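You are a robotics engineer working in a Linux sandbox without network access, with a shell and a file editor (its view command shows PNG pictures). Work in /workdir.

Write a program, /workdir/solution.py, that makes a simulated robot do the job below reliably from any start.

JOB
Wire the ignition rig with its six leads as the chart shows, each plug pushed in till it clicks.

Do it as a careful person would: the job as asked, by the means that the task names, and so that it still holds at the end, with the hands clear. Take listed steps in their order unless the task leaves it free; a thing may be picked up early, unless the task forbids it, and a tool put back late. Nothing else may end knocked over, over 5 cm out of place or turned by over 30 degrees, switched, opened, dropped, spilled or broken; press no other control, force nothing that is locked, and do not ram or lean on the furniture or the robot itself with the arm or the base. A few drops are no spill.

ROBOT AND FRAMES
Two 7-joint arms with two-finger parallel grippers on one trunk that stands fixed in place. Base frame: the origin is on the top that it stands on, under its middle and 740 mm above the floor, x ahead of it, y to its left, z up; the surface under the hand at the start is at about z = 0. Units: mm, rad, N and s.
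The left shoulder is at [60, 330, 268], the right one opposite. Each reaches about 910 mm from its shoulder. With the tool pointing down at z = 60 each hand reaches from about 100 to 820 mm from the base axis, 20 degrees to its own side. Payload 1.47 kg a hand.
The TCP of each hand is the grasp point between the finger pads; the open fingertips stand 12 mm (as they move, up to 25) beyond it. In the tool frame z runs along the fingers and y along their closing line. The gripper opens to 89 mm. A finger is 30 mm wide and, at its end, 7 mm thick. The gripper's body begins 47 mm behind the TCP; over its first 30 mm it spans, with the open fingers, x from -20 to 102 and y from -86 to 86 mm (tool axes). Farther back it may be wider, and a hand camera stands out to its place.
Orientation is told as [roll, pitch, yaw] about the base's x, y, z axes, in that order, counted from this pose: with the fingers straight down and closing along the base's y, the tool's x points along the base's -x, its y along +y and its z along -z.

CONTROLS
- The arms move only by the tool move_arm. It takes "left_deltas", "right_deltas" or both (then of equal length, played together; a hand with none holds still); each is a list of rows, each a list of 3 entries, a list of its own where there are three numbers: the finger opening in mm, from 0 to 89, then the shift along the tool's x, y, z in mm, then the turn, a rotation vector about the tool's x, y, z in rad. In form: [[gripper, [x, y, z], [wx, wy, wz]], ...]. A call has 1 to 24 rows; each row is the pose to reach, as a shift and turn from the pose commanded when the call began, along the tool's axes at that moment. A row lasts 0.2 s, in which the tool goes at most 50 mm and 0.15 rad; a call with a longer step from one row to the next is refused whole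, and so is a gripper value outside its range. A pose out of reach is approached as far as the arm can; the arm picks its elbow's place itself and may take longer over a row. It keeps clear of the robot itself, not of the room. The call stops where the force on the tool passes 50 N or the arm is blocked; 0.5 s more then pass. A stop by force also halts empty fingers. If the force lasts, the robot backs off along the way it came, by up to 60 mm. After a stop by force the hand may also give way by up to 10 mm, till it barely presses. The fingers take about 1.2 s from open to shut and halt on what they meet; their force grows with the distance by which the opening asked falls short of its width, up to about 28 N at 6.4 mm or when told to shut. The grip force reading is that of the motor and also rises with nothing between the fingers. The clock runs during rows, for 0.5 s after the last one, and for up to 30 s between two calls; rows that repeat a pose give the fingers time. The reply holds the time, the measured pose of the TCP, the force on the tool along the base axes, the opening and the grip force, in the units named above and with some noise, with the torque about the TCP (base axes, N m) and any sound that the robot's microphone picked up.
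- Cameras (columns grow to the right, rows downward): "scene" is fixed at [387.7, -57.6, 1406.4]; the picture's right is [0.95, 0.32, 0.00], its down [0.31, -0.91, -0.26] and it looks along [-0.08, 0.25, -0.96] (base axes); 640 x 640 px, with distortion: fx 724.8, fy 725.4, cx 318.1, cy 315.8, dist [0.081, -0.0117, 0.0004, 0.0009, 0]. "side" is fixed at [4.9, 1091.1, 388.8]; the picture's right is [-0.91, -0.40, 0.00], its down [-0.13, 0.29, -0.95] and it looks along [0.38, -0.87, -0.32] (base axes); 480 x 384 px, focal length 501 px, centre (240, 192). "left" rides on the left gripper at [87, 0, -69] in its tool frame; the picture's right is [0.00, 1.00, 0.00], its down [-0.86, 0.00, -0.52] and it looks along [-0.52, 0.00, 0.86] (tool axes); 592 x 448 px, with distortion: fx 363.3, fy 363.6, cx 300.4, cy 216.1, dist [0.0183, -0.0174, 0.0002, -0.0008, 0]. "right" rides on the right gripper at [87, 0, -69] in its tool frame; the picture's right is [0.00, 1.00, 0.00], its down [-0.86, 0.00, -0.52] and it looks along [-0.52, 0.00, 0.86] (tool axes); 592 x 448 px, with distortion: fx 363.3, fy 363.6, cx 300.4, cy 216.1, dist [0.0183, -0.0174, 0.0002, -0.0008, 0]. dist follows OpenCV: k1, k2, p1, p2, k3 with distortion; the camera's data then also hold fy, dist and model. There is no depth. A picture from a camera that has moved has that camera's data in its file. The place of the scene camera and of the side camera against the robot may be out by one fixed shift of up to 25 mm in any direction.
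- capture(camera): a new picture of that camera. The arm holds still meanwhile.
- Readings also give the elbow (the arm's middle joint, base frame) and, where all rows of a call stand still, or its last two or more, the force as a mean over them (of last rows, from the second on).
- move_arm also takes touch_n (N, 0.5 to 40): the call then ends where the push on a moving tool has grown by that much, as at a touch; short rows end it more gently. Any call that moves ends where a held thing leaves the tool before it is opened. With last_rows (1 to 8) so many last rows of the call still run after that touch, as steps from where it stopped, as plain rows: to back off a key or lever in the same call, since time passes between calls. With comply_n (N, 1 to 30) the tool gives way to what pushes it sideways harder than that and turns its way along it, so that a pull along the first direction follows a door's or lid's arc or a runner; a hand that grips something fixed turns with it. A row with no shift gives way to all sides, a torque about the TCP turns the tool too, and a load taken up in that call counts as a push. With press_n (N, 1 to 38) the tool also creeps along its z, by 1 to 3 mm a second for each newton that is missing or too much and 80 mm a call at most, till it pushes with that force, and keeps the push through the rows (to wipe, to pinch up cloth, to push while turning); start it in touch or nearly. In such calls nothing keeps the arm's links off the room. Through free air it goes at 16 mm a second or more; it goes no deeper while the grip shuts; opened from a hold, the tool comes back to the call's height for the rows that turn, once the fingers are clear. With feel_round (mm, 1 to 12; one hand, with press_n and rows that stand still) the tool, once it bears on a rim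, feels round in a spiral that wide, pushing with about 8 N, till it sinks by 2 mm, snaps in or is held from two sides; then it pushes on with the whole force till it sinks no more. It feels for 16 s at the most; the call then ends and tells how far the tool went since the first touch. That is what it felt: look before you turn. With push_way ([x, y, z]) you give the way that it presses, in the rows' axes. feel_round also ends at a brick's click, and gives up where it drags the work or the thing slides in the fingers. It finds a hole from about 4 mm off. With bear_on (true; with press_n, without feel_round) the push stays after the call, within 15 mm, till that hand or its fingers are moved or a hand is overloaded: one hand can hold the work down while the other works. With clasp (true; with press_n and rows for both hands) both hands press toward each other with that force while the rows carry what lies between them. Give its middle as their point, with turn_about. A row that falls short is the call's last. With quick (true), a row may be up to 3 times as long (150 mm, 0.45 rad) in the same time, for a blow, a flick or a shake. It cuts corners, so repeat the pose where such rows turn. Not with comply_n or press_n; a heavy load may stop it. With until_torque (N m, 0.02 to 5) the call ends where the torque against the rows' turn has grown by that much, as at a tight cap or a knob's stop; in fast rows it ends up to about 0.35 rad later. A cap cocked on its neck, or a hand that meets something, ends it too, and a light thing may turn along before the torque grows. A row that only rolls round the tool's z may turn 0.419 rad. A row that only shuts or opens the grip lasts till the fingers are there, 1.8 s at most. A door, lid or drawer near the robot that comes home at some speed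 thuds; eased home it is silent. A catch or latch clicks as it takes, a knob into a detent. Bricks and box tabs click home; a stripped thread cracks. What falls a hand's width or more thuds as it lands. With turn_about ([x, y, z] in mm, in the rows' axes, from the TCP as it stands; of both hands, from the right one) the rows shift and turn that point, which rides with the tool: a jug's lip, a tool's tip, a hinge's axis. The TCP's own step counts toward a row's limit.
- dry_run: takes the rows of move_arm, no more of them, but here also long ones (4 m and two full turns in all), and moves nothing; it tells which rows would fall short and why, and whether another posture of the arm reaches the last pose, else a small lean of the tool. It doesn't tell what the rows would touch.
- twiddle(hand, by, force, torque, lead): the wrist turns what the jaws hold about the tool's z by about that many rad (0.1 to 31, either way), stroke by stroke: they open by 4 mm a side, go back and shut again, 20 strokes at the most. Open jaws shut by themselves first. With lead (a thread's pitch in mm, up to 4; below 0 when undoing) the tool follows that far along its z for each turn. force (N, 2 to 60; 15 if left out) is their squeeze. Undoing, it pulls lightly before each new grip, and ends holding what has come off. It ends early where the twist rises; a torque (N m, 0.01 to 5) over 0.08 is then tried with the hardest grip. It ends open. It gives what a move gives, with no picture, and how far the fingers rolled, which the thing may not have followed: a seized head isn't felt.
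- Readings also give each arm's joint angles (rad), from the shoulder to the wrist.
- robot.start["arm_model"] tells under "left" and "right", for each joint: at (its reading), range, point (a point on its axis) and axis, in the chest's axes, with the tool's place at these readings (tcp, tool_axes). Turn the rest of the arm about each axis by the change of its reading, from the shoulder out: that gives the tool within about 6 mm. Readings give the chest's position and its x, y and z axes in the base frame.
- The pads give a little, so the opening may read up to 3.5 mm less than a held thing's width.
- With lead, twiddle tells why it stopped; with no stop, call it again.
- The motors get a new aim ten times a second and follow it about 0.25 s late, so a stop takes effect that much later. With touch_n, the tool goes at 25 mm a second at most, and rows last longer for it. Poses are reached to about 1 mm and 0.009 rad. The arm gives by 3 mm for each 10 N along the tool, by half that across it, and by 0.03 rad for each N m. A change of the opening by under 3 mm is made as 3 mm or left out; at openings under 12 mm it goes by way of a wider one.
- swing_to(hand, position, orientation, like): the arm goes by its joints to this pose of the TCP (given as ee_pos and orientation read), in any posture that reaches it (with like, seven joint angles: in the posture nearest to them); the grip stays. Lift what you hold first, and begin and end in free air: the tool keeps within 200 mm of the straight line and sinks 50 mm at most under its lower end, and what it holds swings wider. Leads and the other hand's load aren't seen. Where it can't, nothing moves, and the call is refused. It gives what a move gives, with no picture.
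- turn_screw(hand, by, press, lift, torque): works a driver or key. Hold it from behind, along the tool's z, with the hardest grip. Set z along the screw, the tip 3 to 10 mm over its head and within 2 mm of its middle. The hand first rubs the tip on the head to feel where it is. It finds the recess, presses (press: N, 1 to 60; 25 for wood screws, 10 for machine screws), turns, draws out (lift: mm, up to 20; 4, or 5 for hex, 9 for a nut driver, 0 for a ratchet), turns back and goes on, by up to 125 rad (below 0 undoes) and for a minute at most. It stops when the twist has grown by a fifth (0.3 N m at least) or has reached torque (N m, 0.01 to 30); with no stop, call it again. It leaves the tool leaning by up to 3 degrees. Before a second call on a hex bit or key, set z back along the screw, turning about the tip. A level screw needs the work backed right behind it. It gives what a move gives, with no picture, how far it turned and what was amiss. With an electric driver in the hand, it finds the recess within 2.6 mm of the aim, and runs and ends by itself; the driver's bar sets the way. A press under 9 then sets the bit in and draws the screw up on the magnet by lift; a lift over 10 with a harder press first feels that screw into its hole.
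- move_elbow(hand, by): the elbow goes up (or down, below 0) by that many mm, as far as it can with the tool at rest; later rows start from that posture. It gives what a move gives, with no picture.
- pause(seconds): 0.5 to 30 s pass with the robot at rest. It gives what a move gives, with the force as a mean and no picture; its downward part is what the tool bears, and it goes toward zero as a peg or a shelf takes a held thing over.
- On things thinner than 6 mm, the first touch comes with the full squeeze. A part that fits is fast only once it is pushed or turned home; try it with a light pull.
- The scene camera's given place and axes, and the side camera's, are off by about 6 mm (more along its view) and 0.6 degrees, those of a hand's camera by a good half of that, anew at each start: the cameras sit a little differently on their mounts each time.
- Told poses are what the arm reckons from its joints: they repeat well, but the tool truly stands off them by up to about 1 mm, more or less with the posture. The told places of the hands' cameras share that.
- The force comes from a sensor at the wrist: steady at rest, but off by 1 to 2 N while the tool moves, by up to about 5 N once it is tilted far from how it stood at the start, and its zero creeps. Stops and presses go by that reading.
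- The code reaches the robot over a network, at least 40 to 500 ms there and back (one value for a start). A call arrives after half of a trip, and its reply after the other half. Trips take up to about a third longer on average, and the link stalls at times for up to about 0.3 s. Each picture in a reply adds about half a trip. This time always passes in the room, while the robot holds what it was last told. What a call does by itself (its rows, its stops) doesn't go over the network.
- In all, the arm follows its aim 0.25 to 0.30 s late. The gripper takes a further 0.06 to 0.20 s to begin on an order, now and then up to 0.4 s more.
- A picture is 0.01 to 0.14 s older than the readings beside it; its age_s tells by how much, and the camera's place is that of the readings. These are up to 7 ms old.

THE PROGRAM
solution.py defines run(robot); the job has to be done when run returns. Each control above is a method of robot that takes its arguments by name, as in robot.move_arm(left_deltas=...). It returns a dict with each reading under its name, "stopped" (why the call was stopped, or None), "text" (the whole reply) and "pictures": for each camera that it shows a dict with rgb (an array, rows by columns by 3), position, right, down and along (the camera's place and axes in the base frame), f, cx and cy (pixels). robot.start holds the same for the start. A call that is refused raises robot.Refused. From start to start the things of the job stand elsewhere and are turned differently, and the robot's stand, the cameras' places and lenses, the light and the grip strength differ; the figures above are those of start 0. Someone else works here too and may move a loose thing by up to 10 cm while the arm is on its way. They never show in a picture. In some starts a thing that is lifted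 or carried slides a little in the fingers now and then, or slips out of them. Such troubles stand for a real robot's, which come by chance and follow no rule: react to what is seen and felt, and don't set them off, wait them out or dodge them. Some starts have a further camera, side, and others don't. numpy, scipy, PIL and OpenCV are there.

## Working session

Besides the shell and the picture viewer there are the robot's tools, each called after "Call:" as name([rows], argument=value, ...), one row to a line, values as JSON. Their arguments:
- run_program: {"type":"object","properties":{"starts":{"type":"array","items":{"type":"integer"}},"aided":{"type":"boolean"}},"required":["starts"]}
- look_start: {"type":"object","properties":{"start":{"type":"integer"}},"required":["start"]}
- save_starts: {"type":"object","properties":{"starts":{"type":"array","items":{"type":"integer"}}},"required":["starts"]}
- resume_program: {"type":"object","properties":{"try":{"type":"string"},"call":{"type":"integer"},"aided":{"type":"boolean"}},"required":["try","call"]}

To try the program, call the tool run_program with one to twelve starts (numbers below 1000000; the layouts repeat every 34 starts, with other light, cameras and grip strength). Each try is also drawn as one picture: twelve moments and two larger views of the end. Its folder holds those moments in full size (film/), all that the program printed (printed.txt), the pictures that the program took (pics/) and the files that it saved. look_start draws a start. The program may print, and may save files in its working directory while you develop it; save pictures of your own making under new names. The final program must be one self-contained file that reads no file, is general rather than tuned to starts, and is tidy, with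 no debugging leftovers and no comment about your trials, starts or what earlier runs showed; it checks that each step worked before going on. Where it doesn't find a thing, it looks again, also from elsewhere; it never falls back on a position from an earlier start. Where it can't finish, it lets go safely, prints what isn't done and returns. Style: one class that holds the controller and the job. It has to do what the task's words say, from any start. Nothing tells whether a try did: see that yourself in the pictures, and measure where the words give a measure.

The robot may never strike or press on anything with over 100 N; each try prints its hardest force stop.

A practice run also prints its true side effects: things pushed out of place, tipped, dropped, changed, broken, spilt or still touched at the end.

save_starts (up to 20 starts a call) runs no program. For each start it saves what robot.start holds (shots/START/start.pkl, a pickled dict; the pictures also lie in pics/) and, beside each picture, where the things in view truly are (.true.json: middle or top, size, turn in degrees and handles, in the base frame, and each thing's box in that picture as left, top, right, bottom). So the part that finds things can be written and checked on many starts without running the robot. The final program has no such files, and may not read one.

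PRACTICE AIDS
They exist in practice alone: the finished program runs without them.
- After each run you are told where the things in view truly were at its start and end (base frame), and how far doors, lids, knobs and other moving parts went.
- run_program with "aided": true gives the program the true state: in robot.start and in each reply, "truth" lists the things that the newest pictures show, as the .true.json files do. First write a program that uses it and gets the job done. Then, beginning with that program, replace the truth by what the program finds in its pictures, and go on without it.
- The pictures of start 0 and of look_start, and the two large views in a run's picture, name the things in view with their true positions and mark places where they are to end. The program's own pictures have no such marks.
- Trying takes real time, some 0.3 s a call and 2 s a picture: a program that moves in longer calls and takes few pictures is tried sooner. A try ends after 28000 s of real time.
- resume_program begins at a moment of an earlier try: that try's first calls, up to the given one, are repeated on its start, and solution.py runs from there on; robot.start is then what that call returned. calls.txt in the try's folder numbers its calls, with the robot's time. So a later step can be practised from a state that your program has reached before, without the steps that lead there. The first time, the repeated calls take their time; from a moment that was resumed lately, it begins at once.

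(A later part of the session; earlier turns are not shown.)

```bash
cd /workdir; cat src/p0_head.py src/p1_core.py src/p9_job.py src/p6_look.py
```

```text
"""Wires the ignition rig as its chart shows.

Lengths are in mm, angles in rad, forces in N. The rig's frame has X toward the
chart, Y toward the battery and z up from the table.
"""
import itertools
from types import SimpleNamespace as Item

import cv2
import numpy as np
from scipy.optimize import least_squares
from scipy.spatial.transform import Rotation

HANDS = ("left", "right")
UP = np.array([0.0, 0.0, 1.0])
TOOL_AT_REST = np.diag([-1.0, 1.0, -1.0])
CAMERA_IN_TOOL = np.array([87.0, 0.0, -69.0])
CAMERA_AXES = Rotation.from_matrix([[0, 1, 0], [-0.856, 0, -0.518], [-0.518, 0, 0.856]]).as_matrix()
FINGER_END, FINGER_HALF = 25.2, 15.0
WIDE_OPEN, TAKE_OPEN, LEAVE_OPEN, BOOT_OPEN = 89.0, 25.0, 19.0, 7.5

# The hand as boxes in the tool's frame: x from and to, half width in y, z from and to,
# whether it widens with the fingers, and the gap that it should keep from things.
HAND_BOXES = np.array([
    (-15, 15, 7, 8, FINGER_END, 1, 0.7), (-15, 15, 12, -14, 8, 1, 1.5), (-15, 15, 18, -25, -14, 1, 2.5),
    (-18, 18, 48, -48, -25, 1, 4), (-21, 28, 56, -80, -48, 0, 5), (-38, 38, 54, -185, -80, 0, 5),
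    (-55, -31, 17, -118, -83, 0, 5), (71, 108, 15, -99, -66, 0, 5), (37, 88, 15, -126, -92, 0, 5)])
# The same more coarsely, as balls: x, y, z, radius, and which way it goes as the fingers open.
HAND_BALLS = np.array(
    [(x, 4 * s, 15, 12, s) for x in (-7, 7) for s in (-1, 1)]
    + [(0, y * s, z, r, s) for y, z, r in ((5, -6, 17), (24, -35, 26)) for s in (-1, 1)]
    + [(2, y * s, z, r, 0) for y, z, r in ((28, -68, 33), (18, -108, 45)) for s in (-1, 1)]
    + [(0, 0, -152, 52, 0), (-43, 0, -100, 26, 0), (90, 0, -83, 25, 0), (55, 0, -110, 22, 0)])
# The mast between the arms, as rods: two ends and a radius.
MAST = (((0, 0, 0), (0, 0, 50), 55), ((-100, 0, 105), (52, 0, 105), 36), ((0, 0, 115), (-270, 0, 1100), 26))
FOLDED = np.array([0.0, -0.55, 0.0, 1.85, 0.0, 1.8, 0.0])
PARKED = np.array([0.0, -0.95, 0.0, 2.15, 0.0, 1.95, 0.0])

# The rig: sockets (X, Y), all with their mouths at one height.
MOUTH_Z = 41.0
SOCKETS = {
    "A": (19, 150), "B": (19, 50), "C": (19, -50), "D": (19, -150),
    "3V": (-57, 70), "1": (-57, 42), "2": (-57, 14), "3": (-57, -14),
    "4": (-57, -42), "SW": (-57, -70),
    "battery": (-48, 157.5), "switch": (-48, -157.5),
}
CYLINDER_X, CYLINDER_Z = 73.0, 44.0
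LABEL_X = -80.0
SCREW = (106.0, 196.0, 11.0)
BOARD, BOARD_Z = (114.0, 204.0), 11.0
# The bench's uprights and header board stand behind this X.
BACK_X = 345.0

# The chart: places on its sheet, to the right of its middle and up from its foot.
CHART_SIZE = (420.0, 300.0)
CHART_STRIP = {"1": -51.0, "2": -17.0, "3": 17.0, "4": 51.0}
CHART_POSTS = {"A": -141.0, "B": -47.0, "C": 47.0, "D": 141.0}

# A plug, along its axis from the front face of its body toward the pin.
PLUG_RADIUS, CORNER_RADIUS, BODY_LENGTH, BOOT_END = 6.5, 7.03, 28.0, 36.8
PIN_LENGTH = {"orange": 14.0, "red": 9.0, "blue": 9.0}
PLUG_COUNT = {"orange": 8, "red": 2, "blue": 2}
CORD_LENGTH, CORD_STEP = 338.0, 6.0
HIGHEST_CARRY, DRAG_HEIGHT, CLEAR_HEIGHT = 170.0, 250.0, 240.0
# Angles in degrees at which the fingers may lie to a plug, and how little each is liked.
SLANTS = {35: 0, 45: 0.3, 55: 0.8, -45: 1.0, -55: 1.0, -65: 1.3, -75: 2.0}
SHIFT_SLANTS = {90: 0, -90: 0, 70: 0.2, -70: 0.2, 50: 0.4, -55: 0.4, 35: 0.6}
# A plug is home if it stands less than this over its socket's mouth; a cord under it holds it up to that high.
HOME_WITHIN, CORD_UNDER = 1.0, 3.3
# A plug that was home is plugged in anew if it is seen to stand higher than this.
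LIFTED_FROM = 1.8
# How often a plug that is in the hand is tried in its socket.
PUSHES = 6
# The ways from which a plug may come to its socket, in degrees from the one that is farthest from the rig's middle.
LANES = (0, 25, -25, 180, 155, -155, 55, -55, 90, -90, 125, -125)
# How the hand tries to get out of a cord, one try after another: along and across the fingers' plane, and a turn.
ESCAPES = ((0, 0, 0), (-40, 0, 0), (0, 40, 0), (0, -40, 0), (0, 0, 1.2), (0, 0, -1.2), (40, 0, 0))
# Where the pin feels for a hole, one try after another: along and across the fingers' plane.
PROBES = ((0, 0), (-2.2, 0), (2.2, 0), (0, 2), (0, -2), (-4.4, 0), (4.4, 0),
          (-2.2, 2), (2.2, -2), (-2.2, -2), (2.2, 2))
# The robot's time after which no further plug is taken, in s.
TIME_LIMIT = 5000
TIME_LIMIT = 2800  #DBG


class Wiring:
    """The two arms, what their cameras have found, and the job itself."""

    def __init__(self, robot):
        self.robot = robot
        self.state = robot.start
        self.mount = {name: np.zeros(6) for name in HANDS}
        self.models = {hand: self.arm_model(hand) for hand in HANDS}
        self.aim = {hand: self.pose(hand) for hand in HANDS}
        self.opening = dict.fromkeys(HANDS, WIDE_OPEN)
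        self.parked = {}
        self.rig = self.chart = self.active = None
        self.sightings, self.failures, self.heard, self.circuit = [], [], "", {}
        self.loose, self.seated, self.doubtful, self.cords = [], {}, set(), []
        self.spent = {socket: [] for socket in SOCKETS}

    def note(self, *words):  #DBG
        with np.printoptions(precision=2, suppress=True, linewidth=250): print("%6.1f" % self.state["time"], *words, flush=True)  #DBG
  #DBG
    # ------------------------------------------------------------ geometry

    @staticmethod
    def unit(v):
        v = np.asarray(v, float)
        return v / np.maximum(np.linalg.norm(v, axis=-1, keepdims=True), 1e-9)

    @staticmethod
    def turn(rotvec):
        rotvec = np.asarray(rotvec, float)
        return Rotation.from_rotvec(rotvec.reshape(-1, 3)).as_matrix().reshape(rotvec.shape + (3,))

    @staticmethod
    def heading(angle):
        return np.stack([np.cos(angle), np.sin(angle), np.zeros_like(angle)], -1)

    @staticmethod
    def rod_gap(points, first, second, radius):
        span, offset = np.subtract(second, first), points - first
        return np.linalg.norm(offset - np.clip(offset @ span / (span @ span), 0, 1)[..., None] * span, axis=-1) - radius

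    @staticmethod
    def box_gap(points, low, high):
        beyond = np.maximum(low - points, points - high)
        return np.linalg.norm(np.maximum(beyond, 0), axis=-1) + np.minimum(beyond.max(-1), 0)

    def from_rig(self, points, rig=None):
        rig = self.rig if rig is None else rig
        return np.asarray(points, float) @ self.turn(UP * rig[3]).T + rig[:3]

    def to_rig(self, points):
        return (np.asarray(points, float) - self.rig[:3]) @ self.turn(UP * self.rig[3])

    def mouth(self, socket):
        return self.from_rig([*SOCKETS[socket], MOUTH_Z])

    # ------------------------------------------------------------- cameras

    def make_view(self, name, picture):
        u, _, vt = np.linalg.svd(np.array([picture[k] for k in ("right", "down", "along")], float))
        return Item(name=name, rgb=np.asarray(picture["rgb"], np.float32), told_axes=u @ vt,
                    told_eye=np.array(picture["position"], float),
                    focal=np.array([picture["f"], picture.get("fy", picture["f"])], float),
                    centre=np.array([picture["cx"], picture["cy"]], float),
                    dist=np.array(picture.get("dist", np.zeros(5)), float), maps={})

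    def placed(self, view, mount=None):
        """The camera's true place and axes (as rows), with its mount's error taken out."""
        mount = self.mount.get(view.name, np.zeros(6)) if mount is None else mount
        return view.told_eye + mount[:3] @ view.told_axes, self.turn(mount[3:]).T @ view.told_axes

    def project(self, view, points, mount=None):
        eye, axes = self.placed(view, mount)
        p = (np.asarray(points, float) - eye) @ axes.T
        depth = np.maximum(p[..., 2], 1.0)
        x, y = np.clip(p[..., 0] / depth, -1.5, 1.5), np.clip(p[..., 1] / depth, -1.5, 1.5)
        k1, k2, p1, p2, k3 = view.dist
        r2 = x * x + y * y
        radial = 1 + r2 * (k1 + r2 * (k2 + r2 * k3))
        return np.stack([x * radial + 2 * p1 * x * y + p2 * (r2 + 2 * x * x),
                         y * radial + p1 * (r2 + 2 * y * y) + 2 * p2 * x * y], -1) * view.focal + view.centre

    def rays(self, view, pixels):
        k = np.array([[view.focal[0], 0, view.centre[0]], [0, view.focal[1], view.centre[1]], [0, 0, 1]])
        flat = cv2.undistortPoints(np.asarray(pixels, float).reshape(-1, 1, 2), k, view.dist).reshape(-1, 2)
        return self.unit(np.c_[flat, np.ones(len(flat))] @ self.placed(view)[1])

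    @staticmethod
    def sample(image, pixels, outside=0.0):
        """The image's values at these pixels, interpolated."""
        h, w = image.shape[:2]
        u, v = pixels[..., 0], pixels[..., 1]
        inside = (u >= 0) & (u < w - 1) & (v >= 0) & (v < h - 1)
        u, v = np.where(inside, u, 0), np.where(inside, v, 0)
        i, j = v.astype(np.intp), u.astype(np.intp)
        a, b = u - j, v - i
        if image.ndim == 3:
            a, b, inside = a[..., None], b[..., None], inside[..., None]
        value = ((image[i, j] * (1 - a) + image[i, j + 1] * a) * (1 - b)
                 + (image[i + 1, j] * (1 - a) + image[i + 1, j + 1] * a) * b)
        return np.where(inside, value, outside)

    @staticmethod
    def lattice(origin, first, second, half_first, half_second, step):
        """A grid of points on a plane; rows run along first, columns along second."""
        i = np.arange(-round(half_first / step), round(half_first / step) + 1) * step
        j = np.arange(-round(half_second / step), round(half_second / step) + 1) * step
        return np.asarray(origin) + i[:, None, None] * np.asarray(first) + j[None, :, None] * np.asarray(second)

    @staticmethod
    def peak(scores):
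        """The highest score and its place (row, column) from the middle, to a part of a cell."""
        i, j = np.unravel_index(np.argmax(scores), scores.shape)
        if not (0 < i < scores.shape[0] - 1 and 0 < j < scores.shape[1] - 1):
            return 0.0, np.zeros(2)
        lines = scores[i - 1:i + 2, j], scores[i, j - 1:j + 2]
        parts = [0.5 * (a - c) / min(a - 2 * b + c, -1e-9) for a, b, c in lines]
        return scores[i, j], np.array([i, j]) + parts - (np.array(scores.shape) - 1) / 2


    # ------------------------------------------------------------- the job

    def find_rig(self):
        views = [self.make_view(name, picture) for name, picture in self.robot.start["pictures"].items()]
        self.rig = max((self.search_rig(view) for view in views), key=lambda found: found[0])[1]
        self.parked = {hand: self.parking(hand) for hand in HANDS}
        return self.calibrate(HANDS)

    def wires(self):
        """The chart's wires as (colour, socket, socket), or None if it can't be read."""
        for y, rise in ((0, 1.0), (70, 0.7), (-70, 0.7), (0, 1.6)):
            views = self.look(self.from_rig([240, y, 135]), self.from_rig([-1, 0, rise]) - self.rig[:3], 420)
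            for i in range(len(views)):
                score, chart = self.find_chart(views[i:] + views[:i])
                posts = self.read_chart(views, chart) if score > 0.6 else None
                self.note("chart", score, chart, posts)  #DBG
                if posts:
                    self.chart = chart
                    return [("orange", post, number) for number, post in sorted(posts.items())] + [
                        ("red", "battery", "3V"), ("blue", "switch", "SW")]
        return None

    def fellow(self, plug):
        """The plug at the other end of this one's cord, if that is known."""
        for cord in self.cords:
            if self.holds(cord.ends, plug):
                return cord.ends[cord.ends[0] is plug]
        return None

    def candidates(self, wire, anywhere=False):
        """The loose plugs that may go into the wire's next socket."""
        colour, *sockets = wire
        plugs = [plug for plug in self.loose if plug.colour == colour]
        begun = [self.seated[socket] for socket in sockets if socket in self.seated]
        if colour != "orange":
            return plugs
        if not begun:
            whole = [plug for plug in plugs if self.holds(plugs, self.fellow(plug))]
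            if not anywhere:
                return [plug for plug in whole if self.to_rig(plug.front)[1] * SOCKETS[sockets[0]][1] > 0]
            half_done = any((post in self.seated) != (self.circuit[post] in self.seated) for post in CHART_POSTS)
            return whole or ([] if half_done else plugs)
        single = [plug for plug in plugs if self.fellow(plug) is None]
        count = len(plugs) + sum(plug.colour == colour for plug in self.seated.values())
        if len(single) == 1 and count == PLUG_COUNT[colour] and self.fellow(begun[0]) is None:
            return single
        return [plug for plug in plugs if self.fellow(plug) is begun[0]]

    def search(self, wire):
        """Looks round the rig, at the wire's end of it first, till it finds a plug for the wire."""
        side = np.sign(SOCKETS[wire[1]][1])
        places = [(60, 310), (-130, 260), (0, 160), (170, 260), (-190, 130), (-60, 460), (150, 460), (0, 0),
                  (60, -310), (-130, -260), (-280, 300), (-220, 0), (0, -160), (170, -260)]
        for x, y in places if wire[0] == "orange" else [places[1], places[0]] + places[2:]:
            if self.candidates(wire):
                return self.candidates(wire)
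            self.survey(self.from_rig([x, side * y, 0]))
        return self.candidates(wire, anywhere=True)

    def standing(self, socket):
        """The plugs that stand in a socket without being home."""
        return [plug for plug in self.loose
                if np.linalg.norm(plug.front - self.mouth(socket)) < 15 and plug.axis[2] < -0.9]

    def wire_up(self, wire):
        """Plugs both ends of a lead in, as far as it can."""
        for attempt in range(10):
            empty = [socket for socket in wire[1:] if socket not in self.seated]
            if not empty or self.state["time"] > TIME_LIMIT:
                break
            socket = max(empty, key=lambda socket: len(self.standing(socket)))
            plugs = self.standing(socket) or self.search(wire)
            plan = next(filter(None, map(self.get_ready, self.choices(plugs, socket, stuck=attempt == 6))), None)
            if plan is None:
                self.note("NO PLAN", wire, len(plugs))  #DBG
                break
            if plan.goal.spot is not None:
                self.spent[socket].append(plan.goal.spot)
            self.survey(self.carry_out(plan) * [1, 1, 0.5])
            if "pop" in self.heard:
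                self.inspect()

    def inspect(self, thorough=False):
        """Looks the seated plugs over from above, and from the side if it is to be thorough or while one
        that was heard to pop isn't found. Those that stand too high in every look count as loose again."""
        expected, self.heard = len(self.seated) - self.heard.count("pop"), ""
        for y in (100, -100):
            self.survey(self.from_rig([-25, y, 40]))
        rises = {socket: [] for socket in self.seated}
        for y, toward in ((100, (-1, 0, 0.9)), (-100, (-1, 0, 0.9)), (90, (0, 1, 0.9)), (-90, (0, -1, 0.9))):
            if not thorough and len(self.seated) <= expected:
                return
            views = self.look(self.from_rig([-25, y, 55]), self.from_rig(toward) - self.rig[:3], 270)
            views = [view for view in views if self.true_up(view)]
            if len(views) < 2:
                continue
            self.check_seats(views)
            for socket, plug in self.seated.items():
                if self.in_sight(views, self.middle(plug)):
                    rises[socket].append(self.rise(views, plug.front, plug.colour))
        self.note("   LIFTED", self.doubtful, {socket: np.array(rises[socket]) for socket in self.seated})  #DBG
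        for socket in list(self.seated):
            limit, unseen = (HOME_WITHIN, LIFTED_FROM) if socket in self.doubtful else (LIFTED_FROM, 0)
            rise = min((rise for rise in rises[socket] if not np.isnan(rise)), default=unseen)
            if rise > limit:
                self.note("   RESEAT", socket, rise)  #DBG
                self.loose.append(self.seated.pop(socket))
                self.loose[-1].front = self.mouth(socket) + rise * UP

    def work(self):
        if not self.find_rig():
            return print("Not done: the rig wasn't found.")
        wires = self.wires()
        if wires is None:
            return print("Not done: the chart couldn't be read.")
        wires.sort(key=lambda wire: (-np.sign(SOCKETS[wire[1]][1]), wire[0] != "orange", abs(SOCKETS[wire[1]][1])))
        self.circuit = {one: other for wire in wires for one, other in itertools.permutations(wire[1:])}
        for _ in range(4):
            for wire in wires:
                self.wire_up(wire)
            self.inspect(thorough=True)
            for hand in HANDS:
                self.park(hand)
            done = len(self.seated) == len(self.circuit) and "pop" not in self.heard
            if done or self.state["time"] > TIME_LIMIT:
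                break
        print(" " * 3000)  #DBG
        for colour, first, second in wires:
            if first not in self.seated or second not in self.seated:
                print(f"Not done: the {colour} lead from {first} to {second}.")
    # ------------------------------------------------------------- looking

    def capture(self, camera):
        self.shots = getattr(self, "shots", 0) + 1  #DBG
        reply = self.robot.capture(camera=camera)
        self.truth = reply.get("truth", [])  #DBG
        self.heard += reply.get("heard", "")
        return self.make_view(camera, reply["pictures"][camera])

    def use(self, hand):
        """Makes this the working hand, with the other one out of its way."""
        if not self.park(HANDS[hand == "left"]):
            return False
        self.active = hand
        return True

    def look_plans(self, target, toward, distance):
        """Ways to take three pictures of a place from about this direction, the easiest first."""
        first, second = self.across(toward)
        ring = self.heading(np.arange(6) * np.pi / 3)[:, :2]
        offsets = np.r_[[(0, 0)], 110 * ring, 220 * ring]
        offsets, rolls = np.repeat(offsets, 8, 0), np.tile(np.arange(8) * np.pi / 4, len(offsets))
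        corners = rolls[:, None] + np.arange(3) * 2 * np.pi / 3
        spread = offsets[:, None] + 75 * self.heading(corners)[..., :2]
        eyes = target + distance * toward + spread @ [first, second]
        down = (self.heading(rolls)[:, :2] @ [first, second])[:, None]
        along = self.unit(self.unit(target - eyes) + 0.1 * down)
        right = self.unit(np.cross(down, along))
        tools = np.stack([right, np.cross(along, right), along], -1) @ CAMERA_AXES
        positions = eyes - tools @ CAMERA_IN_TOOL
        plans = []
        for hand in HANDS:
            q, index = self.postures(hand, positions[:, 0], tools[:, 0])
            other = self.parked[HANDS[hand == "left"]]
            _, room, gap = self.rehearse(hand, q, positions[index], tools[index], WIDE_OPEN, True, other)
            cost = (np.linalg.norm(offsets[index], axis=1) / 110 + 0.3 * np.linalg.norm(q - self.joints(hand), axis=1)
                    + 1.5 * (hand != self.active) + 3 * np.maximum(0.4 - room, 0) + np.maximum(50 - gap, 0) / 25)
            plans += [Item(hand=hand, q=q[i], poses=list(zip(positions[index[i]], tools[index[i]])), cost=cost[i])
                      for i in np.flatnonzero((room > 0.08) & (gap > 15))]
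        return sorted(plans, key=lambda plan: plan.cost)

    def look(self, target, toward=UP, distance=350.0, hands=HANDS):
        """Pictures of a place from one of the hands; none if it can't be seen."""
        plans = self.look_plans(np.asarray(target, float), self.unit(toward), distance)
        for plan in [plan for plan in plans if plan.hand in hands][:12:3]:
            hand = plan.hand
            self.note("look", hand, self.to_rig(target).round(), "cost %.1f" % plan.cost)  #DBG
            if not self.use(hand) or not self.travel(hand, plan.q, plan.poses[0]):
                continue
            if self.opening[hand] != WIDE_OPEN:
                self.grip(hand, WIDE_OPEN)
            views = [self.capture(hand)]
            for pose in plan.poses[1:]:
                if self.glide(hand, pose):
                    views.append(self.capture(hand))
            if len(views) > 1:
                self.refine(views)
                return views
        return []

    def calibrate(self, hands):
        """Looks at the rig, to know where it stands as this hand's camera sees it."""
        for place in ((0, 0, 40), (-30, 90, 40), (-30, -90, 40)):
            views, before = self.look(self.from_rig(place), distance=310, hands=hands), (self.rig, self.mount)
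            if views and not self.sightings:
                self.rig = max((self.search_rig(view) for view in views), key=lambda found: found[0])[1]
            for reach in (22, 6, 2):
                sightings = list(filter(None, (self.sight_marks(view, reach) for view in views)))
                self.fit_rig(self.sightings + sightings)
            self.note("rig", self.rig, [len(seen.places) for seen in sightings], self.mount)  #DBG
            if sum(len(seen.places) for seen in sightings) > 22:
                self.sightings += sightings
                return True
            self.rig, self.mount = before
        return False

    def calibrated(self, hand):
        """The number of pictures that the mount of this hand's camera is fitted to."""
        return sum(seen.view.name == hand for seen in self.sightings)

    def refine(self, views):
        """Betters the calibration with further pictures, till there are plenty."""
        if views and 0 < self.calibrated(views[0].name) < 30:
            sightings = filter(None, (self.sight_marks(view, 4) for view in views))
            self.sightings += [seen for seen in sightings if len(seen.places) > 2]
            self.fit_rig(self.sightings)
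            self.note("   refined", self.rig * [1, 1, 1, 1000], self.mount[views[0].name] * [1, 1, 1, 1000, 1000, 1000])  #DBG

    def true_up(self, view):
        """Corrects the place and axes of one picture by the rig's marks in it; tells whether there were enough."""
        seen, mount, scale = self.sight_marks(view, 4), self.mount[view.name], np.repeat([1.2, 0.004], 3)
        if seen is None or len(seen.places) < 3:
            return False

        def misses(x):
            errors = self.project(view, self.from_rig(seen.places), mount + x * scale) - seen.pixels
            return np.r_[errors.ravel() / 0.3, x]

        eye, axes = self.placed(view, mount + scale * least_squares(misses, np.zeros(6), loss="cauchy").x)
        view.told_axes = self.turn(mount[3:]) @ axes
        view.told_eye = eye - mount[:3] @ view.told_axes
        return True

    def in_sight(self, views, point):
        """Whether two of the pictures or more would show a thing at this point."""
        around = point + 18 * np.r_[np.eye(3)[:2], -np.eye(3)[:2]]
        return sum(self.sample(self.colour_maps(view, "orange").known, self.project(view, around)).min() > 0.5
                   for view in views) >= 2

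    def survey(self, target, toward=UP):
        """Looks at a place and brings what is known of the plugs and cords there up to date."""
        views = self.look(target, toward)
        if views and not self.calibrated(views[0].name) and not self.calibrate([views[0].name]):
            return []
        if views:
            self.take_stock(views)
        return views

    def check_seats(self, views):
        """Strikes off the seated plugs that these pictures show to be gone, and a pop for each."""
        for socket, plug in list(self.seated.items()):
            fit = self.fit_plug(views, plug.colour, plug.front, plug.axis, trust=(3, 0.05))
            bare = sum(self.find_mark(view, self.rig_marks()[socket], 2, 0.7) is not None for view in views)
            if fit.views: self.note("   seated", socket, fit.front - plug.front, "%.2f" % fit.support, fit.views, bare)  #DBG
            if (bare > 1 and fit.support < 0.5) or (fit.views > 1 and fit.support < 0.2):
                self.note("   GONE", socket)  #DBG
                del self.seated[socket]
                self.heard = self.heard.replace("pop", "", 1)

    def take_stock(self, views):
        """Finds the loose plugs and the cords in these pictures; what they can't show stays as it was known."""
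        self.check_seats(views)
        found = [plug for colour in PIN_LENGTH for plug in self.find_plugs(views, colour)
                 if self.in_sight(views, self.middle(plug))]
        for (index, plug), old in itertools.product(enumerate(found), self.loose):
            if plug.colour == old.colour and np.linalg.norm(plug.front - old.front) < 6 and plug.axis @ old.axis > 0.98:
                vars(old).update(vars(plug))
                found[index] = old
        self.loose = found + [old for old in self.loose if not self.in_sight(views, self.middle(old))
                              and all(np.linalg.norm(self.middle(old) - self.middle(new)) > 12 for new in found)]
        joined = [(plug, self.seated[self.circuit[socket]]) for socket, plug in self.seated.items()
                  if self.circuit[socket] in self.seated]
        ends = [plug for socket, plug in self.seated.items() if self.circuit[socket] not in self.seated]
        cords = [cord for plug, other in joined if self.in_sight(views, self.middle(plug))
                 for cord in self.trace_cord(views, plug, [other])]
        for plug in ends + found:
            if self.in_sight(views, self.middle(plug)):
                others = [other for other in self.loose + ends if other is not plug and other.colour == plug.colour]
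                cords += self.trace_cord(views, plug, others)
        for cord in self.cords:
            cord.score *= 0.8 if any(self.in_sight(views, self.middle(end)) for end in cord.ends) else 1
        known = self.loose + list(self.seated.values())
        cords += [cord for cord in self.cords if all(self.holds(known, end) for end in cord.ends)]
        self.cords = []
        for cord in sorted(cords, key=lambda cord: -cord.score):
            if cord.score > 0.3 and not any(self.holds(other.ends, end) for other in self.cords for end in cord.ends):
                self.cords.append(cord)
        for plug in found: self.note("   plug", plug.colour, self.to_rig(plug.front).round(1), "az %.0f pitch %.0f" % (np.degrees(np.arctan2(plug.axis[1], plug.axis[0]) - self.rig[3]), np.degrees(np.arcsin(-plug.axis[2]))), "support %.2f" % plug.support)  #DBG
        for cord in self.cords: self.note("   cord", [self.to_rig(end.front).round() for end in cord.ends], "score %.2f top %.0f" % (cord.score, cord.points[:, 2].max()))  #DBG
        import pickle; pickle.dump((self.rig, self.mount, self.chart, self.loose, self.seated, self.cords, {h: self.joints(h) for h in HANDS}, self.circuit, self.failures, self.spent), open("stock_%03d.pkl" % self.shots, "wb"))  #DBG

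    @staticmethod
    def holds(things, thing):
        return any(thing is other for other in things)
```

```bash
cd /workdir; cat t_ev.py; python t_ev.py 021 84 | cut -c1-230
```

```text
import sys,re
run=sys.argv[1]
for n in sys.argv[2:]:
    print('=====',n); last=''
    for l in open(f'runs/{run}_start{n}/printed.txt',errors='replace'):
        l=re.sub(r' +',' ',l.strip())
        if ' plan ' in l: last=l; continue
        if ' at plug' in l or (' seen 45' in l and last):
            if last: print(last[:130]); last=''
        if re.search(r'RESULT \S+ False|heard [^s]|CAUGHT|GONE|RESEAT|NO PLAN|ODD|refused|no route|BLOCKED',l): print('      ',l[:150])
===== 84
25.4 plan right orange [ 13. 245. 7.] to B slant -65 lean 0 twist -20 back 30 height 110 cost 2.1 (hold 1.8)
103.6 plan right orange [ 71. 236. 6.] to 1 slant 45 lean 0 twist -110 back 24 height 110 cost 1.8 (hold 1.3)
184.8 plan right orange [ 96. 263. 7.] to A slant -65 lean 0 twist -180 back 30 height 110 cost 3.8 (hold 1.8)
281.4 plan right orange [135. 246. 7.] to 2 slant 55 lean 0 twist 120 back 28 height 124 cost 6.5 (hold 4.0)
       315.3 ODD STOP ['right hand out of reach, approached as far as the arm can: row 4 (row 4: joint 6, 7 at its end (1 is at the shoulder); short by 10.0 
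       315.3 LANE BLOCKED
360.0 plan right red [-34. 306. 7.] to [ 78. 326. 9.] slant -90 lean -0 twist 47 back 33 height 50 cost 4.9 (hold 0.5)
412.9 plan right red [ 78. 326. 7.] to battery slant 45 lean 0 twist 110 back 24 height 118 cost 1.6 (hold 0.8)
481.1 plan right red [-85. 280. 6.] to 3V slant 35 lean -0 twist 10 back 22 height 131 cost 3.2 (hold 0.6)
565.1 plan right orange [ 142. -285. 7.] to C slant 35 lean 0 twist 20 back 22 height 110 cost 1.0 (hold 0.5)
642.3 plan right orange [ 161. -265. 7.] to 4 slant 55 lean -0 twist -90 back 28 height 110 cost 2.1 (hold 1.3)
723.4 plan right orange [ -7. -272. 7.] to D slant -65 lean 0 twist 110 back 30 height 110 cost 2.3 (hold 1.8)
801.2 plan right orange [ 34. -245. 7.] to 3 slant 35 lean 20 twist 100 back 22 height 110 cost 1.1 (hold 0.3)
1006.6 plan right blue [-164. -284. 7.] to switch slant 45 lean 0 twist -160 back 24 height 110 cost 1.9 (hold 0.8)
1081.3 plan right blue [-109. -267. 7.] to [-157. -361. 9.] slant 90 lean 0 twist -25 back 33 height 50 cost 1.9 (hold 0.5)
1129.6 plan right blue [-155. -360. 7.] to SW slant 35 lean 0 twist 10 back 22 height 127 cost 0.8 (hold 0.5)
       1267.3 GONE 1
1350.7 plan right orange [-57. 42. 40.] to 1 slant 35 lean -2 twist 10 back 22 height 125 cost 2.8 (hold 1.8)
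       1373.6 heard pop
       1491.3 GONE 1
1624.6 plan right orange [19. 50. 41.] to B slant 35 lean 0 twist 0 back 22 height 110 cost 2.0 (hold 0.1)
       1658.4 heard pop
       1669.7 LANE BLOCKED
       1863.9 RESULT B False 13.3
2018.9 plan right orange [27. 34. 43.] to B slant 35 lean 0 twist -20 back 22 height 110 cost 0.1 (hold 0.0)
       2079.2 CAUGHT 0 0 0 [ 412.1 -134.2 118.4]
       2082.1 CAUGHT -40 0 0 [ 411.4 -134.9 127.1]
       2086.3 CAUGHT 0 40 0 [ 437.6 -162.9 125. ]
       2092.0 CAUGHT 0 -40 0 [ 386.3 -160. 122.4]
2240.9 plan right orange [19. 50. 41.] to B slant 35 lean -0 twist -30 back 22 height 110 cost 3.1 (hold 0.1)
       2273.4 heard pop
       2332.6 RESULT B False 12.9
2500.6 plan right orange [-9. 48. 49.] to [-253. -149. 9.] slant -90 lean -22 twist 22 back 14 height 126 cost 5.3 (hold 1.8)
       2531.7 RESULT None False 3.1
2673.3 plan right orange [-191. -66. 7.] to B slant 35 lean 0 twist -120 back 22 height 125 cost 1.9 (hold 0.5)
2830.0 plan right orange [-57. 42. 41.] to 1 slant 35 lean 1 twist 0 back 22 height 110 cost 1.1 (hold 0.7)
       2922.2 GONE 2
       2922.2 GONE 4
```

```bash
cd /workdir; cat src/p8_hand.py
```

```text
    # ------------------------------------------------- taking and plugging in

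    def plug_in_hand(self, hand, hold):
        """The front and the frame of the held plug, as the hand stands now."""
        position, tool = self.pose(hand)
        frame = tool @ hold.tool.T
        return position - frame @ hold.tcp, frame

    def goal_frame(self, plan, hold):
        """The held plug's frame at the plan's goal."""
        return self.tipped(hold.frame, plan.goal, plan.twist, 1.0)

    def get_ready(self, plans):
        """Takes a hand to the start of the best plan that the robot can follow, and returns that plan."""
        plans, trips = sorted(plans, key=lambda plan: plan.cost), 0
        while plans and trips < 6:
            hand, hold, q = plans[0].hand, plans[0].hold, plans[0].q
            alike = [plan for plan in plans if plan.hand == hand and plan.hold is hold and abs(plan.q - q).max() < 0.3]
            plans = [plan for plan in plans if not self.holds(alike, plan)]
            plan = alike[0]; self.note("plan", hand, plan.plug.colour, self.to_rig(plan.plug.front).round(), "to", plan.goal.socket or self.to_rig(plan.goal.front).round(), "slant %.0f lean %.0f twist %.0f back %.0f height %.0f cost %.1f (hold %.1f)" % (*np.degrees([hold.slant, np.arcsin(hold.frame[2, 2]), plan.twist]), hold.back, plan.goal.height, plan.cost, hold.cost))  #DBG
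            if not self.use(hand) or not (self.calibrated(hand) or self.calibrate([hand])):
                trips += 1
                continue
            if self.opening[hand] != hold.opening:
                self.grip(hand, hold.opening)
            arrived = self.travel(hand, q, self.approach(hold, 100))
            trips += 1 if arrived else 0.4
            for plan in alike if arrived else ():
                path = [self.approach(hold, distance) for distance in (50, 0, 40)]
                path += list(zip(*self.carry(hold, plan.goal, plan.twist, 12)))
                if self.in_reach(hand, path + list(zip(*self.visit(hold, plan.goal, plan.twist)))):
                    return plan
        return None

    def close_on(self, plan):
        """Goes down to a plug, looking at it again on the way, and shuts the fingers on it.

        Returns the hold as it came out, or None."""
        hand, plug, hold = plan.hand, plan.plug, plan.hold
        views = [self.capture(hand)]
        for distance in (45, 14):
            if self.move(hand, self.approach(hold, distance), step=15, touch_n=8):
                return None
            if not hold.on_cord:
                views.append(self.capture(hand))
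                seen = self.settled(views, self.fit_plug(views, plug.colour, plug.front, plug.axis, trust=(3, 0.15)))
                self.note("   seen", distance, (seen.front - plug.front) @ hold.frame, np.degrees(seen.axis @ hold.frame[:, 1:]), "support %.2f" % seen.support, seen.views, "pic", self.shots)  #DBG
                if seen.support < 0.45 or np.linalg.norm(seen.front - plan.plug.front) > 8:
                    return None
                plug, hold = seen, self.hold_on(seen, hold.slant, hold.frame[:, 1], hold.back)
        self.move(hand, self.approach(hold, 14))
        self.move(hand, self.approach(hold, 0), step=2.5, touch_n=5)
        self.note("   at plug", self.pose(hand)[0] - self.approach(hold, 0)[0], self.force(hand))  #DBG
        position = self.pose(hand)[0]
        if np.linalg.norm(position - self.approach(hold, 0)[0]) > 3:
            return None
        hold.tcp = (position - hold.front) @ hold.frame * [1, 1, 0]
        self.grip(hand, 0.0)
        self.note("   width", self.state[hand + "_gripper_width"], self.state[hand + "_grasp_force"])  #DBG
        square = hold.on_cord or self.state[hand + "_gripper_width"] > 2 * PLUG_RADIUS - 1
        return hold if square and self.gripping(hand, hold) else None

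    def gripping(self, hand, hold):
        low, high = (1.5, 7) if hold.on_cord else (10.5, 15.5)
        return low < self.state[hand + "_gripper_width"] < high

    def see_hold(self, hand, hold, colour):
        """A picture of the held plug, with how well it shows it and how far its pin's tip is from the reckoned place.

        If the plug has plainly slid in the fingers, the hold is set to match."""
        view, pin = self.capture(hand), PIN_LENGTH[colour]
        front, frame = self.plug_in_hand(hand, hold)
        # The width between the fingers tells whether they lie on flats or on corners of the plug.
        roll = np.pi / 8 - np.arccos(np.clip(self.state[hand + "_gripper_width"] / (2 * CORNER_RADIUS), 0.93, 1))
        axis, flat = frame[:, 0], self.turn(roll * frame[:, 0]) @ frame[:, 2]
        still = self.fit_plug([view], colour, front, axis, flat, (0.5, 0.02))
        slid = max((self.fit_plug([view], colour, front + slide * axis, axis, flat, (3, 0.2)) for slide in (0, 4, -4)),
                   key=lambda fit: fit.support - 0.02 * np.linalg.norm(fit.front - front))
        miss, slide = (fit.front - front + pin * (fit.axis - axis) for fit in (still, slid))
        T = [t for t in self.truth if "plug" in t["name"]]; c = front + frame[:, 0] * (PIN_LENGTH[colour] - BOOT_END) / 2; T = [t for t in T if np.linalg.norm(t["centre"] - c) < 15]  #DBG
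        self.note("   in hand", miss @ frame, "%.2f" % still.support, slide @ frame, np.degrees(slid.axis @ frame[:, 1:]).round(), "%.2f" % slid.support, self.state[hand + "_gripper_width"], "pic", self.shots, *[("truth", (t["centre"] - c) @ frame, t.get("tilt")) for t in T])  #DBG
        import pickle; pickle.dump((view.name, front, frame, colour, self.mount, self.rig, T), open("hand_%03d.pkl" % self.shots, "wb"))  #DBG
        view.miss, view.support = miss * (still.support > 0.5), max(still.support, slid.support)
        if slid.support > max(0.6, still.support + 0.03) and np.linalg.norm(slide) > 3.5:
            position, tool = self.pose(hand)
            frame = self.turn(np.cross(axis, slid.axis)) @ frame
            hold.tool, hold.tcp, view.miss = frame.T @ tool, (position - slid.front) @ frame, np.zeros(3)
            self.note("   SLID")  #DBG
        return view

    def sight_socket(self, views, socket):
        """A socket's mouth as the marks round it place it in these pictures."""
        marks = [mark for mark in self.rig_marks().values()
                 if np.hypot(*np.subtract(mark[0][:2], SOCKETS[socket])) < 70]
        found = [(view, self.from_rig(mark[0]), self.find_mark(view, mark, 4)) for view in views for mark in marks]
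        found = [sighting for sighting in found if sighting[2] is not None]

        def misses(shift):
            errors = [self.project(view, place + shift) - pixel for view, place, pixel in found]
            return np.concatenate(errors + [shift / 1.2])

        fit = least_squares(misses, np.zeros(3), loss="cauchy")
        self.note("   socket", fit.x, len(found))  #DBG
        return self.mouth(socket) + fit.x

    def rise(self, views, mouth, colour):
        """How high over a socket's mouth these pictures show a plug's body; nan if they can't tell."""
        views = [view for view in views if self.unit(self.placed(view)[0] - mouth)[2] < 0.85]
        if not views:
            return np.nan
        fits = [self.fit_plug(views, colour, mouth + height * UP, -UP, trust=(4, 0.02),
                              bounds=lambda front, axis: 3 * (front - mouth)[:2]) for height in (0, 3, 7, 12)]
        fit = max(fits, key=lambda fit: fit.support - 0.01 * abs(fit.front - mouth)[2])
        self.note("   rise", fit.front - mouth, "%.2f" % fit.support, fit.views, "pic", getattr(self, "shots", 0), [(t["centre"] - mouth).round(1) for t in getattr(self, "truth", []) if "plug" in t["name"] and np.linalg.norm((t["centre"] - mouth)[:2]) < 8])  #DBG
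        return fit.front[2] - mouth[2] if fit.support > 0.55 else np.nan

    def over(self, plan, hold, tips):
        """The hand's pose with the held plug upright and its pin's tip at this place, or at each of several."""
        return self.hand_at(hold, tips + PIN_LENGTH[plan.plug.colour] * UP, self.goal_frame(plan, hold))

    def room_at(self, plan, hold, tips):
        """Whether the upright plug, the hand and the arm have room with the pin's tip at each of these places."""
        hand, (positions, tool) = plan.hand, self.over(plan, hold, tips)
        tools = np.broadcast_to(tool, tips.shape + (3,))
        points, radii = solids = self.solids(plan.plug)
        cost = self.tightness(positions[..., None, :], tools[..., None, :, :], 2 * CORNER_RADIUS + 3, solids, ())
        beside = np.linalg.norm(points[:, :2] - tips[..., None, :2], axis=-1) - radii
        free = ((beside > CORNER_RADIUS + 2) | (points[:, 2] + radii < tips[..., None, 2] - 0.2)).all(-1)
        q, reached = self.follow(hand, np.tile(self.joints(hand), free.shape + (1,)), positions, tools, 6)
        reached &= (self.joint_room(hand, q) > 0.03) & (self.clearance(hand, q, LEAVE_OPEN) > 5)
        return free & np.isfinite(cost) & reached

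    def steer(self, plan, hold, *tips, touch_n):
        """Takes the upright plug's pin from one place to the next; returns why it stopped, or None."""
        return self.move(plan.hand, *(self.over(plan, hold, tip) for tip in tips), step=12, touch_n=touch_n)

    def lanes(self, plan, hold):
        """The straight ways low across the socket that leave room, as places of the pin's tip from the inner end to
        the outer. Most cords hang over the rig's middle, so the ways whose outer end is farthest from it come first."""
        mouth, lanes = self.mouth(plan.goal.socket), []
        outward = mouth - self.from_rig([-20, 0, 0])
        for angle in np.arctan2(outward[1], outward[0]) + np.radians(LANES):
            line = mouth + np.outer(np.arange(-18, 61, 6.0), self.heading(angle))
            tips = line[:, None] + np.outer([2, 4.5, 7], UP)
            free = self.room_at(plan, hold, tips)
            inner, outer = (np.logical_and.accumulate(part.any(1)).sum() for part in (free[2::-1], free[4:]))
            lanes.append((outer, tips[np.arange(len(tips)), free.argmax(1)][3 - inner:4 + outer]))
        wanted = min(max(outer for outer, _ in lanes), 6)
        return [lane for outer, lane in lanes if outer >= wanted]

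    def come_in(self, plan, hold, lane):
        """Brings the plug down at a lane's outer end and along the lane, so that it pushes aside the cords
        which hang over its socket instead of pressing them down. Returns a picture from the way."""
        mouth, top = self.mouth(plan.goal.socket), (plan.goal.height - PIN_LENGTH[plan.plug.colour] - MOUTH_Z) * UP
        inner, outer = (np.r_[tip[:2], mouth[2]] for tip in (lane[0], lane[-1]))
        self.note("   lane", (self.to_rig(inner) - self.to_rig(mouth))[:2].round(), (self.to_rig(outer) - self.to_rig(mouth))[:2].round())  #DBG
        stop = self.steer(plan, hold, outer + top, outer + 45 * UP, touch_n=6)
        view = self.see_hold(plan.hand, hold, plan.plug.colour)
        if stop or self.steer(plan, hold, outer + 8 * UP, mouth + 8 * UP, touch_n=5):
            self.note("   LANE BLOCKED")  #DBG
            self.level(plan, hold, mouth + top)
            self.steer(plan, hold, mouth + top, touch_n=6)
        else:
            self.steer(plan, hold, inner + 8 * UP, touch_n=4)
        return view

    def level(self, plan, hold, tip):
        """Lifts the plug straight up till its pin's tip is as high as this place."""
        self.shift(plan.hand, UP * (self.over(plan, hold, tip)[0] - self.aim[plan.hand][0]), step=10, touch_n=6)

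    def rake(self, plan, hold, lane):
        """Draws the pin along a lane, to take aside a cord that lies on the socket,
        and presses that down at the lane's outer end, so that it stays there."""
        dips = lane[-1] - np.outer([7, 14, 21, 28], UP)
        dips = dips[np.logical_and.accumulate(self.room_at(plan, hold, dips))]
        self.note("   RAKE", [(self.to_rig(tip) - self.to_rig(self.mouth(plan.goal.socket))).round() for tip in (lane[0], lane[-1])], len(dips))  #DBG
        self.steer(plan, hold, lane[0] + 18 * UP, lane[0], touch_n=5)
        self.steer(plan, hold, *lane, *dips, touch_n=4)
        self.level(plan, hold, self.mouth(plan.goal.socket) + 8 * UP)

    def press(self, hand, point, lowest, rest, limit, supple=False):
        """Pushes a point of the hand, given in the tool's frame, down in steps till a click, the height lowest
        or the force limit; returns the force at each step. Since a cocked pin jams, the hand yields sideways
        and, if it is to be supple, turns a little with the torque about that point."""
        pushes, turned, stop = [], np.zeros(3), None
        while True:
            (force, torque), (position, tool) = self.load(hand) - rest, self.pose(hand)
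            torque = (torque + np.cross(force, tool @ point) / 1000) * [1, 1, 0]
            pushes.append(force[2])
            self.note("   press", "%.1f" % ((position + tool @ point)[2] - lowest), force, (torque[:2] * 1000).round(), np.degrees(turned[:2]).round(1))  #DBG
            deep = (position + tool @ point)[2] < lowest
            if "snap" in self.heard or force[2] > limit or deep or stop or len(pushes) > 25:
                return np.array(pushes)
            spin = np.clip(turned + np.clip(0.35 * supple * torque, -0.03, 0.03), -0.07, 0.07) - turned
            cocked = force[2] > 12 and np.linalg.norm(spin) > 0.02
            step = np.r_[np.clip(0.1 * force[:2], -0.6, 0.6), -0.5 if cocked else -1.5]
            position, tool = self.aim[hand]
            pose = position + step + (tool - self.turn(spin) @ tool) @ point, self.turn(spin) @ tool
            stop, turned = self.play(hand, [pose] * (4 if supple else 1)), turned + spin

    def clicked_home(self, pushes):
        """Whether the plug clicked and gave way. With a cord under its face it may click, but stays hard."""
        return "snap" in self.heard and pushes[-1] < max(pushes[-2:][0] - 1.5, 12)

    def may_stay(self, socket, rise, last):
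        """Whether a plug that stayed hard has clicked and is low enough. At the last try
        any click will do, but the plug is then marked as doubtful, for the inspection."""
        if "snap" in self.heard and last and not rise < HOME_WITHIN:
            self.doubtful.add(socket)
        return "snap" in self.heard and (last or rise < HOME_WITHIN)

    @staticmethod
    def pin_tip(plan, hold):
        """The tip of the held plug's pin in the tool's frame."""
        return ([PIN_LENGTH[plan.plug.colour], 0, 0] - hold.tcp) @ hold.tool

    def feel_hole(self, plan, hold, mouth):
        """Sets the pin down at one place after another till it sinks; returns the load at rest, or None."""
        hand, pin, frame = plan.hand, PIN_LENGTH[plan.plug.colour], self.goal_frame(plan, hold)

        def depth():
            return pin + mouth[2] - self.plug_in_hand(hand, hold)[0][2]

        for offset in PROBES:
            place = mouth + frame[:, 1:] @ offset
            self.move(hand, self.over(plan, hold, place + 3.5 * UP))
            rest = self.load(hand)
            self.move(hand, self.over(plan, hold, place + (1 - pin) * UP), step=1, touch_n=7)
            self.note("   probe", offset, "depth %.1f" % depth(), (self.force(hand) - rest[0]) @ frame)  #DBG
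            if 1.2 < depth() < 3.7:
                self.press(hand, self.pin_tip(plan, hold), mouth[2] - 3.7, rest, 11.5)
            if not self.gripping(hand, hold):
                break
            if depth() > 3.3 or "snap" in self.heard:
                return rest
            self.shift(hand, UP * (3.5 + depth()))
        return None

    def push_shoulder(self, plan, hold, front, rest):
        """Lets go of a plug that stands in its socket and pushes it till its front is at this place, with the
        fingers' corners on its shoulder, where they can't slide. Returns the force at each step."""
        hand, tool = plan.hand, self.goal_frame(plan, hold) @ hold.tool
        corner = np.array([np.sign(hold.slant) * FINGER_HALF, 0, FINGER_END])
        home = front + BODY_LENGTH * UP - tool @ corner
        self.grip(hand, LEAVE_OPEN)
        self.move(hand, (home + 12 * UP, tool), step=6, touch_n=6)
        self.grip(hand, BOOT_OPEN)
        self.move(hand, (home, tool), step=1, touch_n=10)
        self.note("   shoulder at %.1f" % (self.pose(hand)[0] - home)[2], self.state[hand + "_gripper_width"], self.force(hand) - rest[0])  #DBG
        pushes = self.press(hand, corner, front[2] + BODY_LENGTH - 3, rest, 26)
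        self.move(hand, self.pose(hand))
        self.grip(hand, LEAVE_OPEN)
        return pushes

    def push_home(self, plan, hold, mouth, miss, rest, last):
        """Pushes the plug into the hole that its pin has found; tells whether it is home.
        If not, the hand holds it as before. Only a long pin gives torque enough to steer by."""
        hand, colour, pin = plan.hand, plan.plug.colour, PIN_LENGTH[plan.plug.colour]
        pushes = self.press(hand, self.pin_tip(plan, hold), (mouth - miss)[2] - pin - 1, rest, 20, supple=pin > 10)
        self.move(hand, self.pose(hand))
        if self.clicked_home(pushes):
            return True
        rise = self.rise([self.capture(hand)], mouth, colour)
        if "snap" in self.heard:
            return self.may_stay(plan.goal.socket, rise, last)
        offset, frame = self.plug_in_hand(hand, hold)[0] + miss - mouth, self.goal_frame(plan, hold)
        slid = rise > max(offset[2] + 2.5, CORD_UNDER)
        if not (HOME_WITHIN < rise < min(7.5, pin - 3.5) and (slid or last)):
            return False
        front = mouth - miss * [1, 1, 0] + frame[:, 2] * (offset @ frame[:, 2])
        if self.clicked_home(self.push_shoulder(plan, hold, front, rest)):
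            return True
        rise = self.rise([self.capture(hand)], mouth, colour)
        if self.may_stay(plan.goal.socket, rise, last):
            return True
        self.move(hand, self.hand_at(hold, front + np.fmax(rise, 1) * UP, frame), step=4, touch_n=5)
        self.grip(hand, 0.0)
        return False

    def plug_in(self, plan, hold):
        """Takes the held plug down into its socket; tells whether it clicked home.

        A cord between the plug and the socket keeps it from going home. So a plug that won't
        is drawn out again, rakes the socket clear and is tried once more."""
        hand, colour, socket = plan.hand, plan.plug.colour, plan.goal.socket
        views, lost = [self.see_hold(hand, hold, colour)], 0
        views.append(self.come_in(plan, hold, self.lanes(plan, hold)[0]))
        for turn in range(PUSHES):
            if turn:
                self.draw_out(hand, PIN_LENGTH[colour] + 15)
                lanes = self.lanes(plan, hold)
                self.rake(plan, hold, lanes[(turn - 1) * 2 % len(lanes)])
            place = self.mouth(socket) + 8 * UP
            self.steer(plan, hold, place, touch_n=6)
            astray = np.linalg.norm(self.pose(hand)[0] - self.over(plan, hold, place)[0]) > 6
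            if astray or not self.gripping(hand, hold):
                break
            views.append(self.see_hold(hand, hold, colour))
            if turn and views[-1].support < 0.27:
                break
            mouth, miss, self.heard = self.sight_socket(views, socket), views[-1].miss, self.heard.replace("snap", "")
            rest = self.feel_hole(plan, hold, mouth - miss)
            if rest is not None and self.push_home(plan, hold, mouth, miss, rest, last=turn == PUSHES - 1):
                return True
            self.note("   AGAIN", "snap" in self.heard)  #DBG
            lost += rest is None
            if lost > 1 or not self.gripping(hand, hold):
                break
        return False

    def draw_out(self, hand, height):
        """Lifts the held plug straight up. If it comes out of a socket, its pop is no cause for alarm."""
        heard = self.heard
        self.shift(hand, height * UP, step=5)
        self.heard = heard

    def lay_down(self, plan, hold):
        """Lowers the held plug to its new place on the table; tells whether it got there."""
        position, tool = self.hand_at(hold, plan.goal.front, self.goal_frame(plan, hold))
        if not self.move(plan.hand, (position + 12 * UP, tool), step=10, touch_n=6):
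            self.move(plan.hand, (position, tool), step=3, touch_n=4)
        return self.pose(plan.hand)[0][2] < position[2] + 15

    def way_up(self, hand):
        """The poses that lift the hand clear. It turns its fingers down as far as it can: cords slide off them."""
        position, tool = self.aim[hand]
        tipping = self.unit(np.cross(tool[:, 2], -UP)) * np.arccos(np.clip(-tool[2, 2], -1, 1))
        heights = np.maximum(position[2] + np.array([20, 40, 60]), [115, 145, CLEAR_HEIGHT])
        for share in (0.9, 0.5, 0.0):
            tools = [tool] + 2 * [self.turn(share * tipping) @ tool]
            ends = [self.aim[hand]] + [(np.r_[position[:2], z], axes) for z, axes in zip(heights, tools)]
            poses = [pose for start, end in zip(ends, ends[1:]) for pose in self.line(start, end, 10, 0.07)]
            positions, tools = map(np.array, zip(*poses))
            _, room, gap = self.rehearse(hand, self.joints(hand)[None], positions[None], tools[None], LEAVE_OPEN)
            if room[0] > 0.03 and gap[0] > 2:
                break
        return poses

    def withdraw(self, hand):
        """Opens the fingers and takes the hand back along them and then up.

        Where a cord has caught on the hand, it sinks, moves or turns aside and tries again."""
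        if self.opening[hand] != LEAVE_OPEN:
            self.grip(hand, LEAVE_OPEN)
        self.shift(hand, -30 * self.aim[hand][1][:, 2], step=10, touch_n=6)
        stop, (position, tool) = self.play(hand, self.way_up(hand), touch_n=4), self.aim[hand]
        place, side = np.r_[position[:2], max(position[2] - 60, 115)], self.unit(tool[:, 1] * [1, 1, 0])
        for along, across, spin in ESCAPES:
            if stop in (None, "fell short"):
                return
            self.note("   CAUGHT", along, across, spin, self.aim[hand][0])  #DBG
            aside = place + along * np.cross(side, UP) + across * side
            self.move(hand, (place, tool), (aside, self.turn(spin * UP) @ tool), step=10, touch_n=5)
            stop = self.play(hand, self.way_up(hand), touch_n=5)
        if stop:
            self.play(hand, self.way_up(hand))

    def carry_out(self, plan):
        """Takes a plug to its goal, or else puts it back; returns the place to look at next."""
        hand, socket = plan.hand, plan.goal.socket
        hold = self.close_on(plan)
        if hold is None:
            self.failures.append(self.approach(plan.hold, 0))
            self.grip(hand, plan.hold.opening)
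            self.move(hand, self.approach(plan.hold, 45), step=10, touch_n=6)
            self.withdraw(hand)
            return plan.plug.front
        self.seated.pop(socket, None)
        self.doubtful.discard(socket)
        self.draw_out(hand, 20)
        way = [self.aim[hand], self.approach(hold, 40), *zip(*self.carry(hold, plan.goal, plan.twist, 12))]
        if plan.goal.detour:
            self.move(hand, *way, step=15, touch_n=7)
        done = not self.move(hand, *way[-1 if plan.goal.detour else 1:], step=15) and self.gripping(hand, hold)
        done = done and (self.plug_in(plan, hold) if socket else self.lay_down(plan, hold))
        self.note("RESULT", socket, bool(done), self.state[hand + "_gripper_width"])  #DBG
        if not done and self.gripping(hand, hold) and not self.opening[hand]:
            position, tool = self.aim[hand]
            self.failures.append((position, tool))
            here = np.argmin([np.linalg.norm(position - place) + 100 * np.linalg.norm(tool - axes)
                              for place, axes in way])
            self.shift(hand, UP * max(way[here][0][2] - position[2], 0), step=10)
            if not self.move(hand, *way[here::-1], step=15):
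                self.move(hand, self.approach(hold, 2), step=5, touch_n=4)
        place, fellow = self.pose(hand)[0], self.fellow(plan.plug)
        self.withdraw(hand)
        moved = (plan.plug, fellow) if plan.goal.detour else (plan.plug,)
        self.loose = [plug for plug in self.loose if not self.holds(moved, plug)]
        if done and socket:
            self.seated[socket] = Item(colour=plan.plug.colour, front=self.mouth(socket), axis=-UP, tail=plan.plug.tail)
        finished = done and socket and self.circuit[socket] in self.seated
        other = fellow.front if fellow and not finished else plan.plug.front
        return (place + (plan.goal.spot if plan.goal.detour else other)) / 2
```

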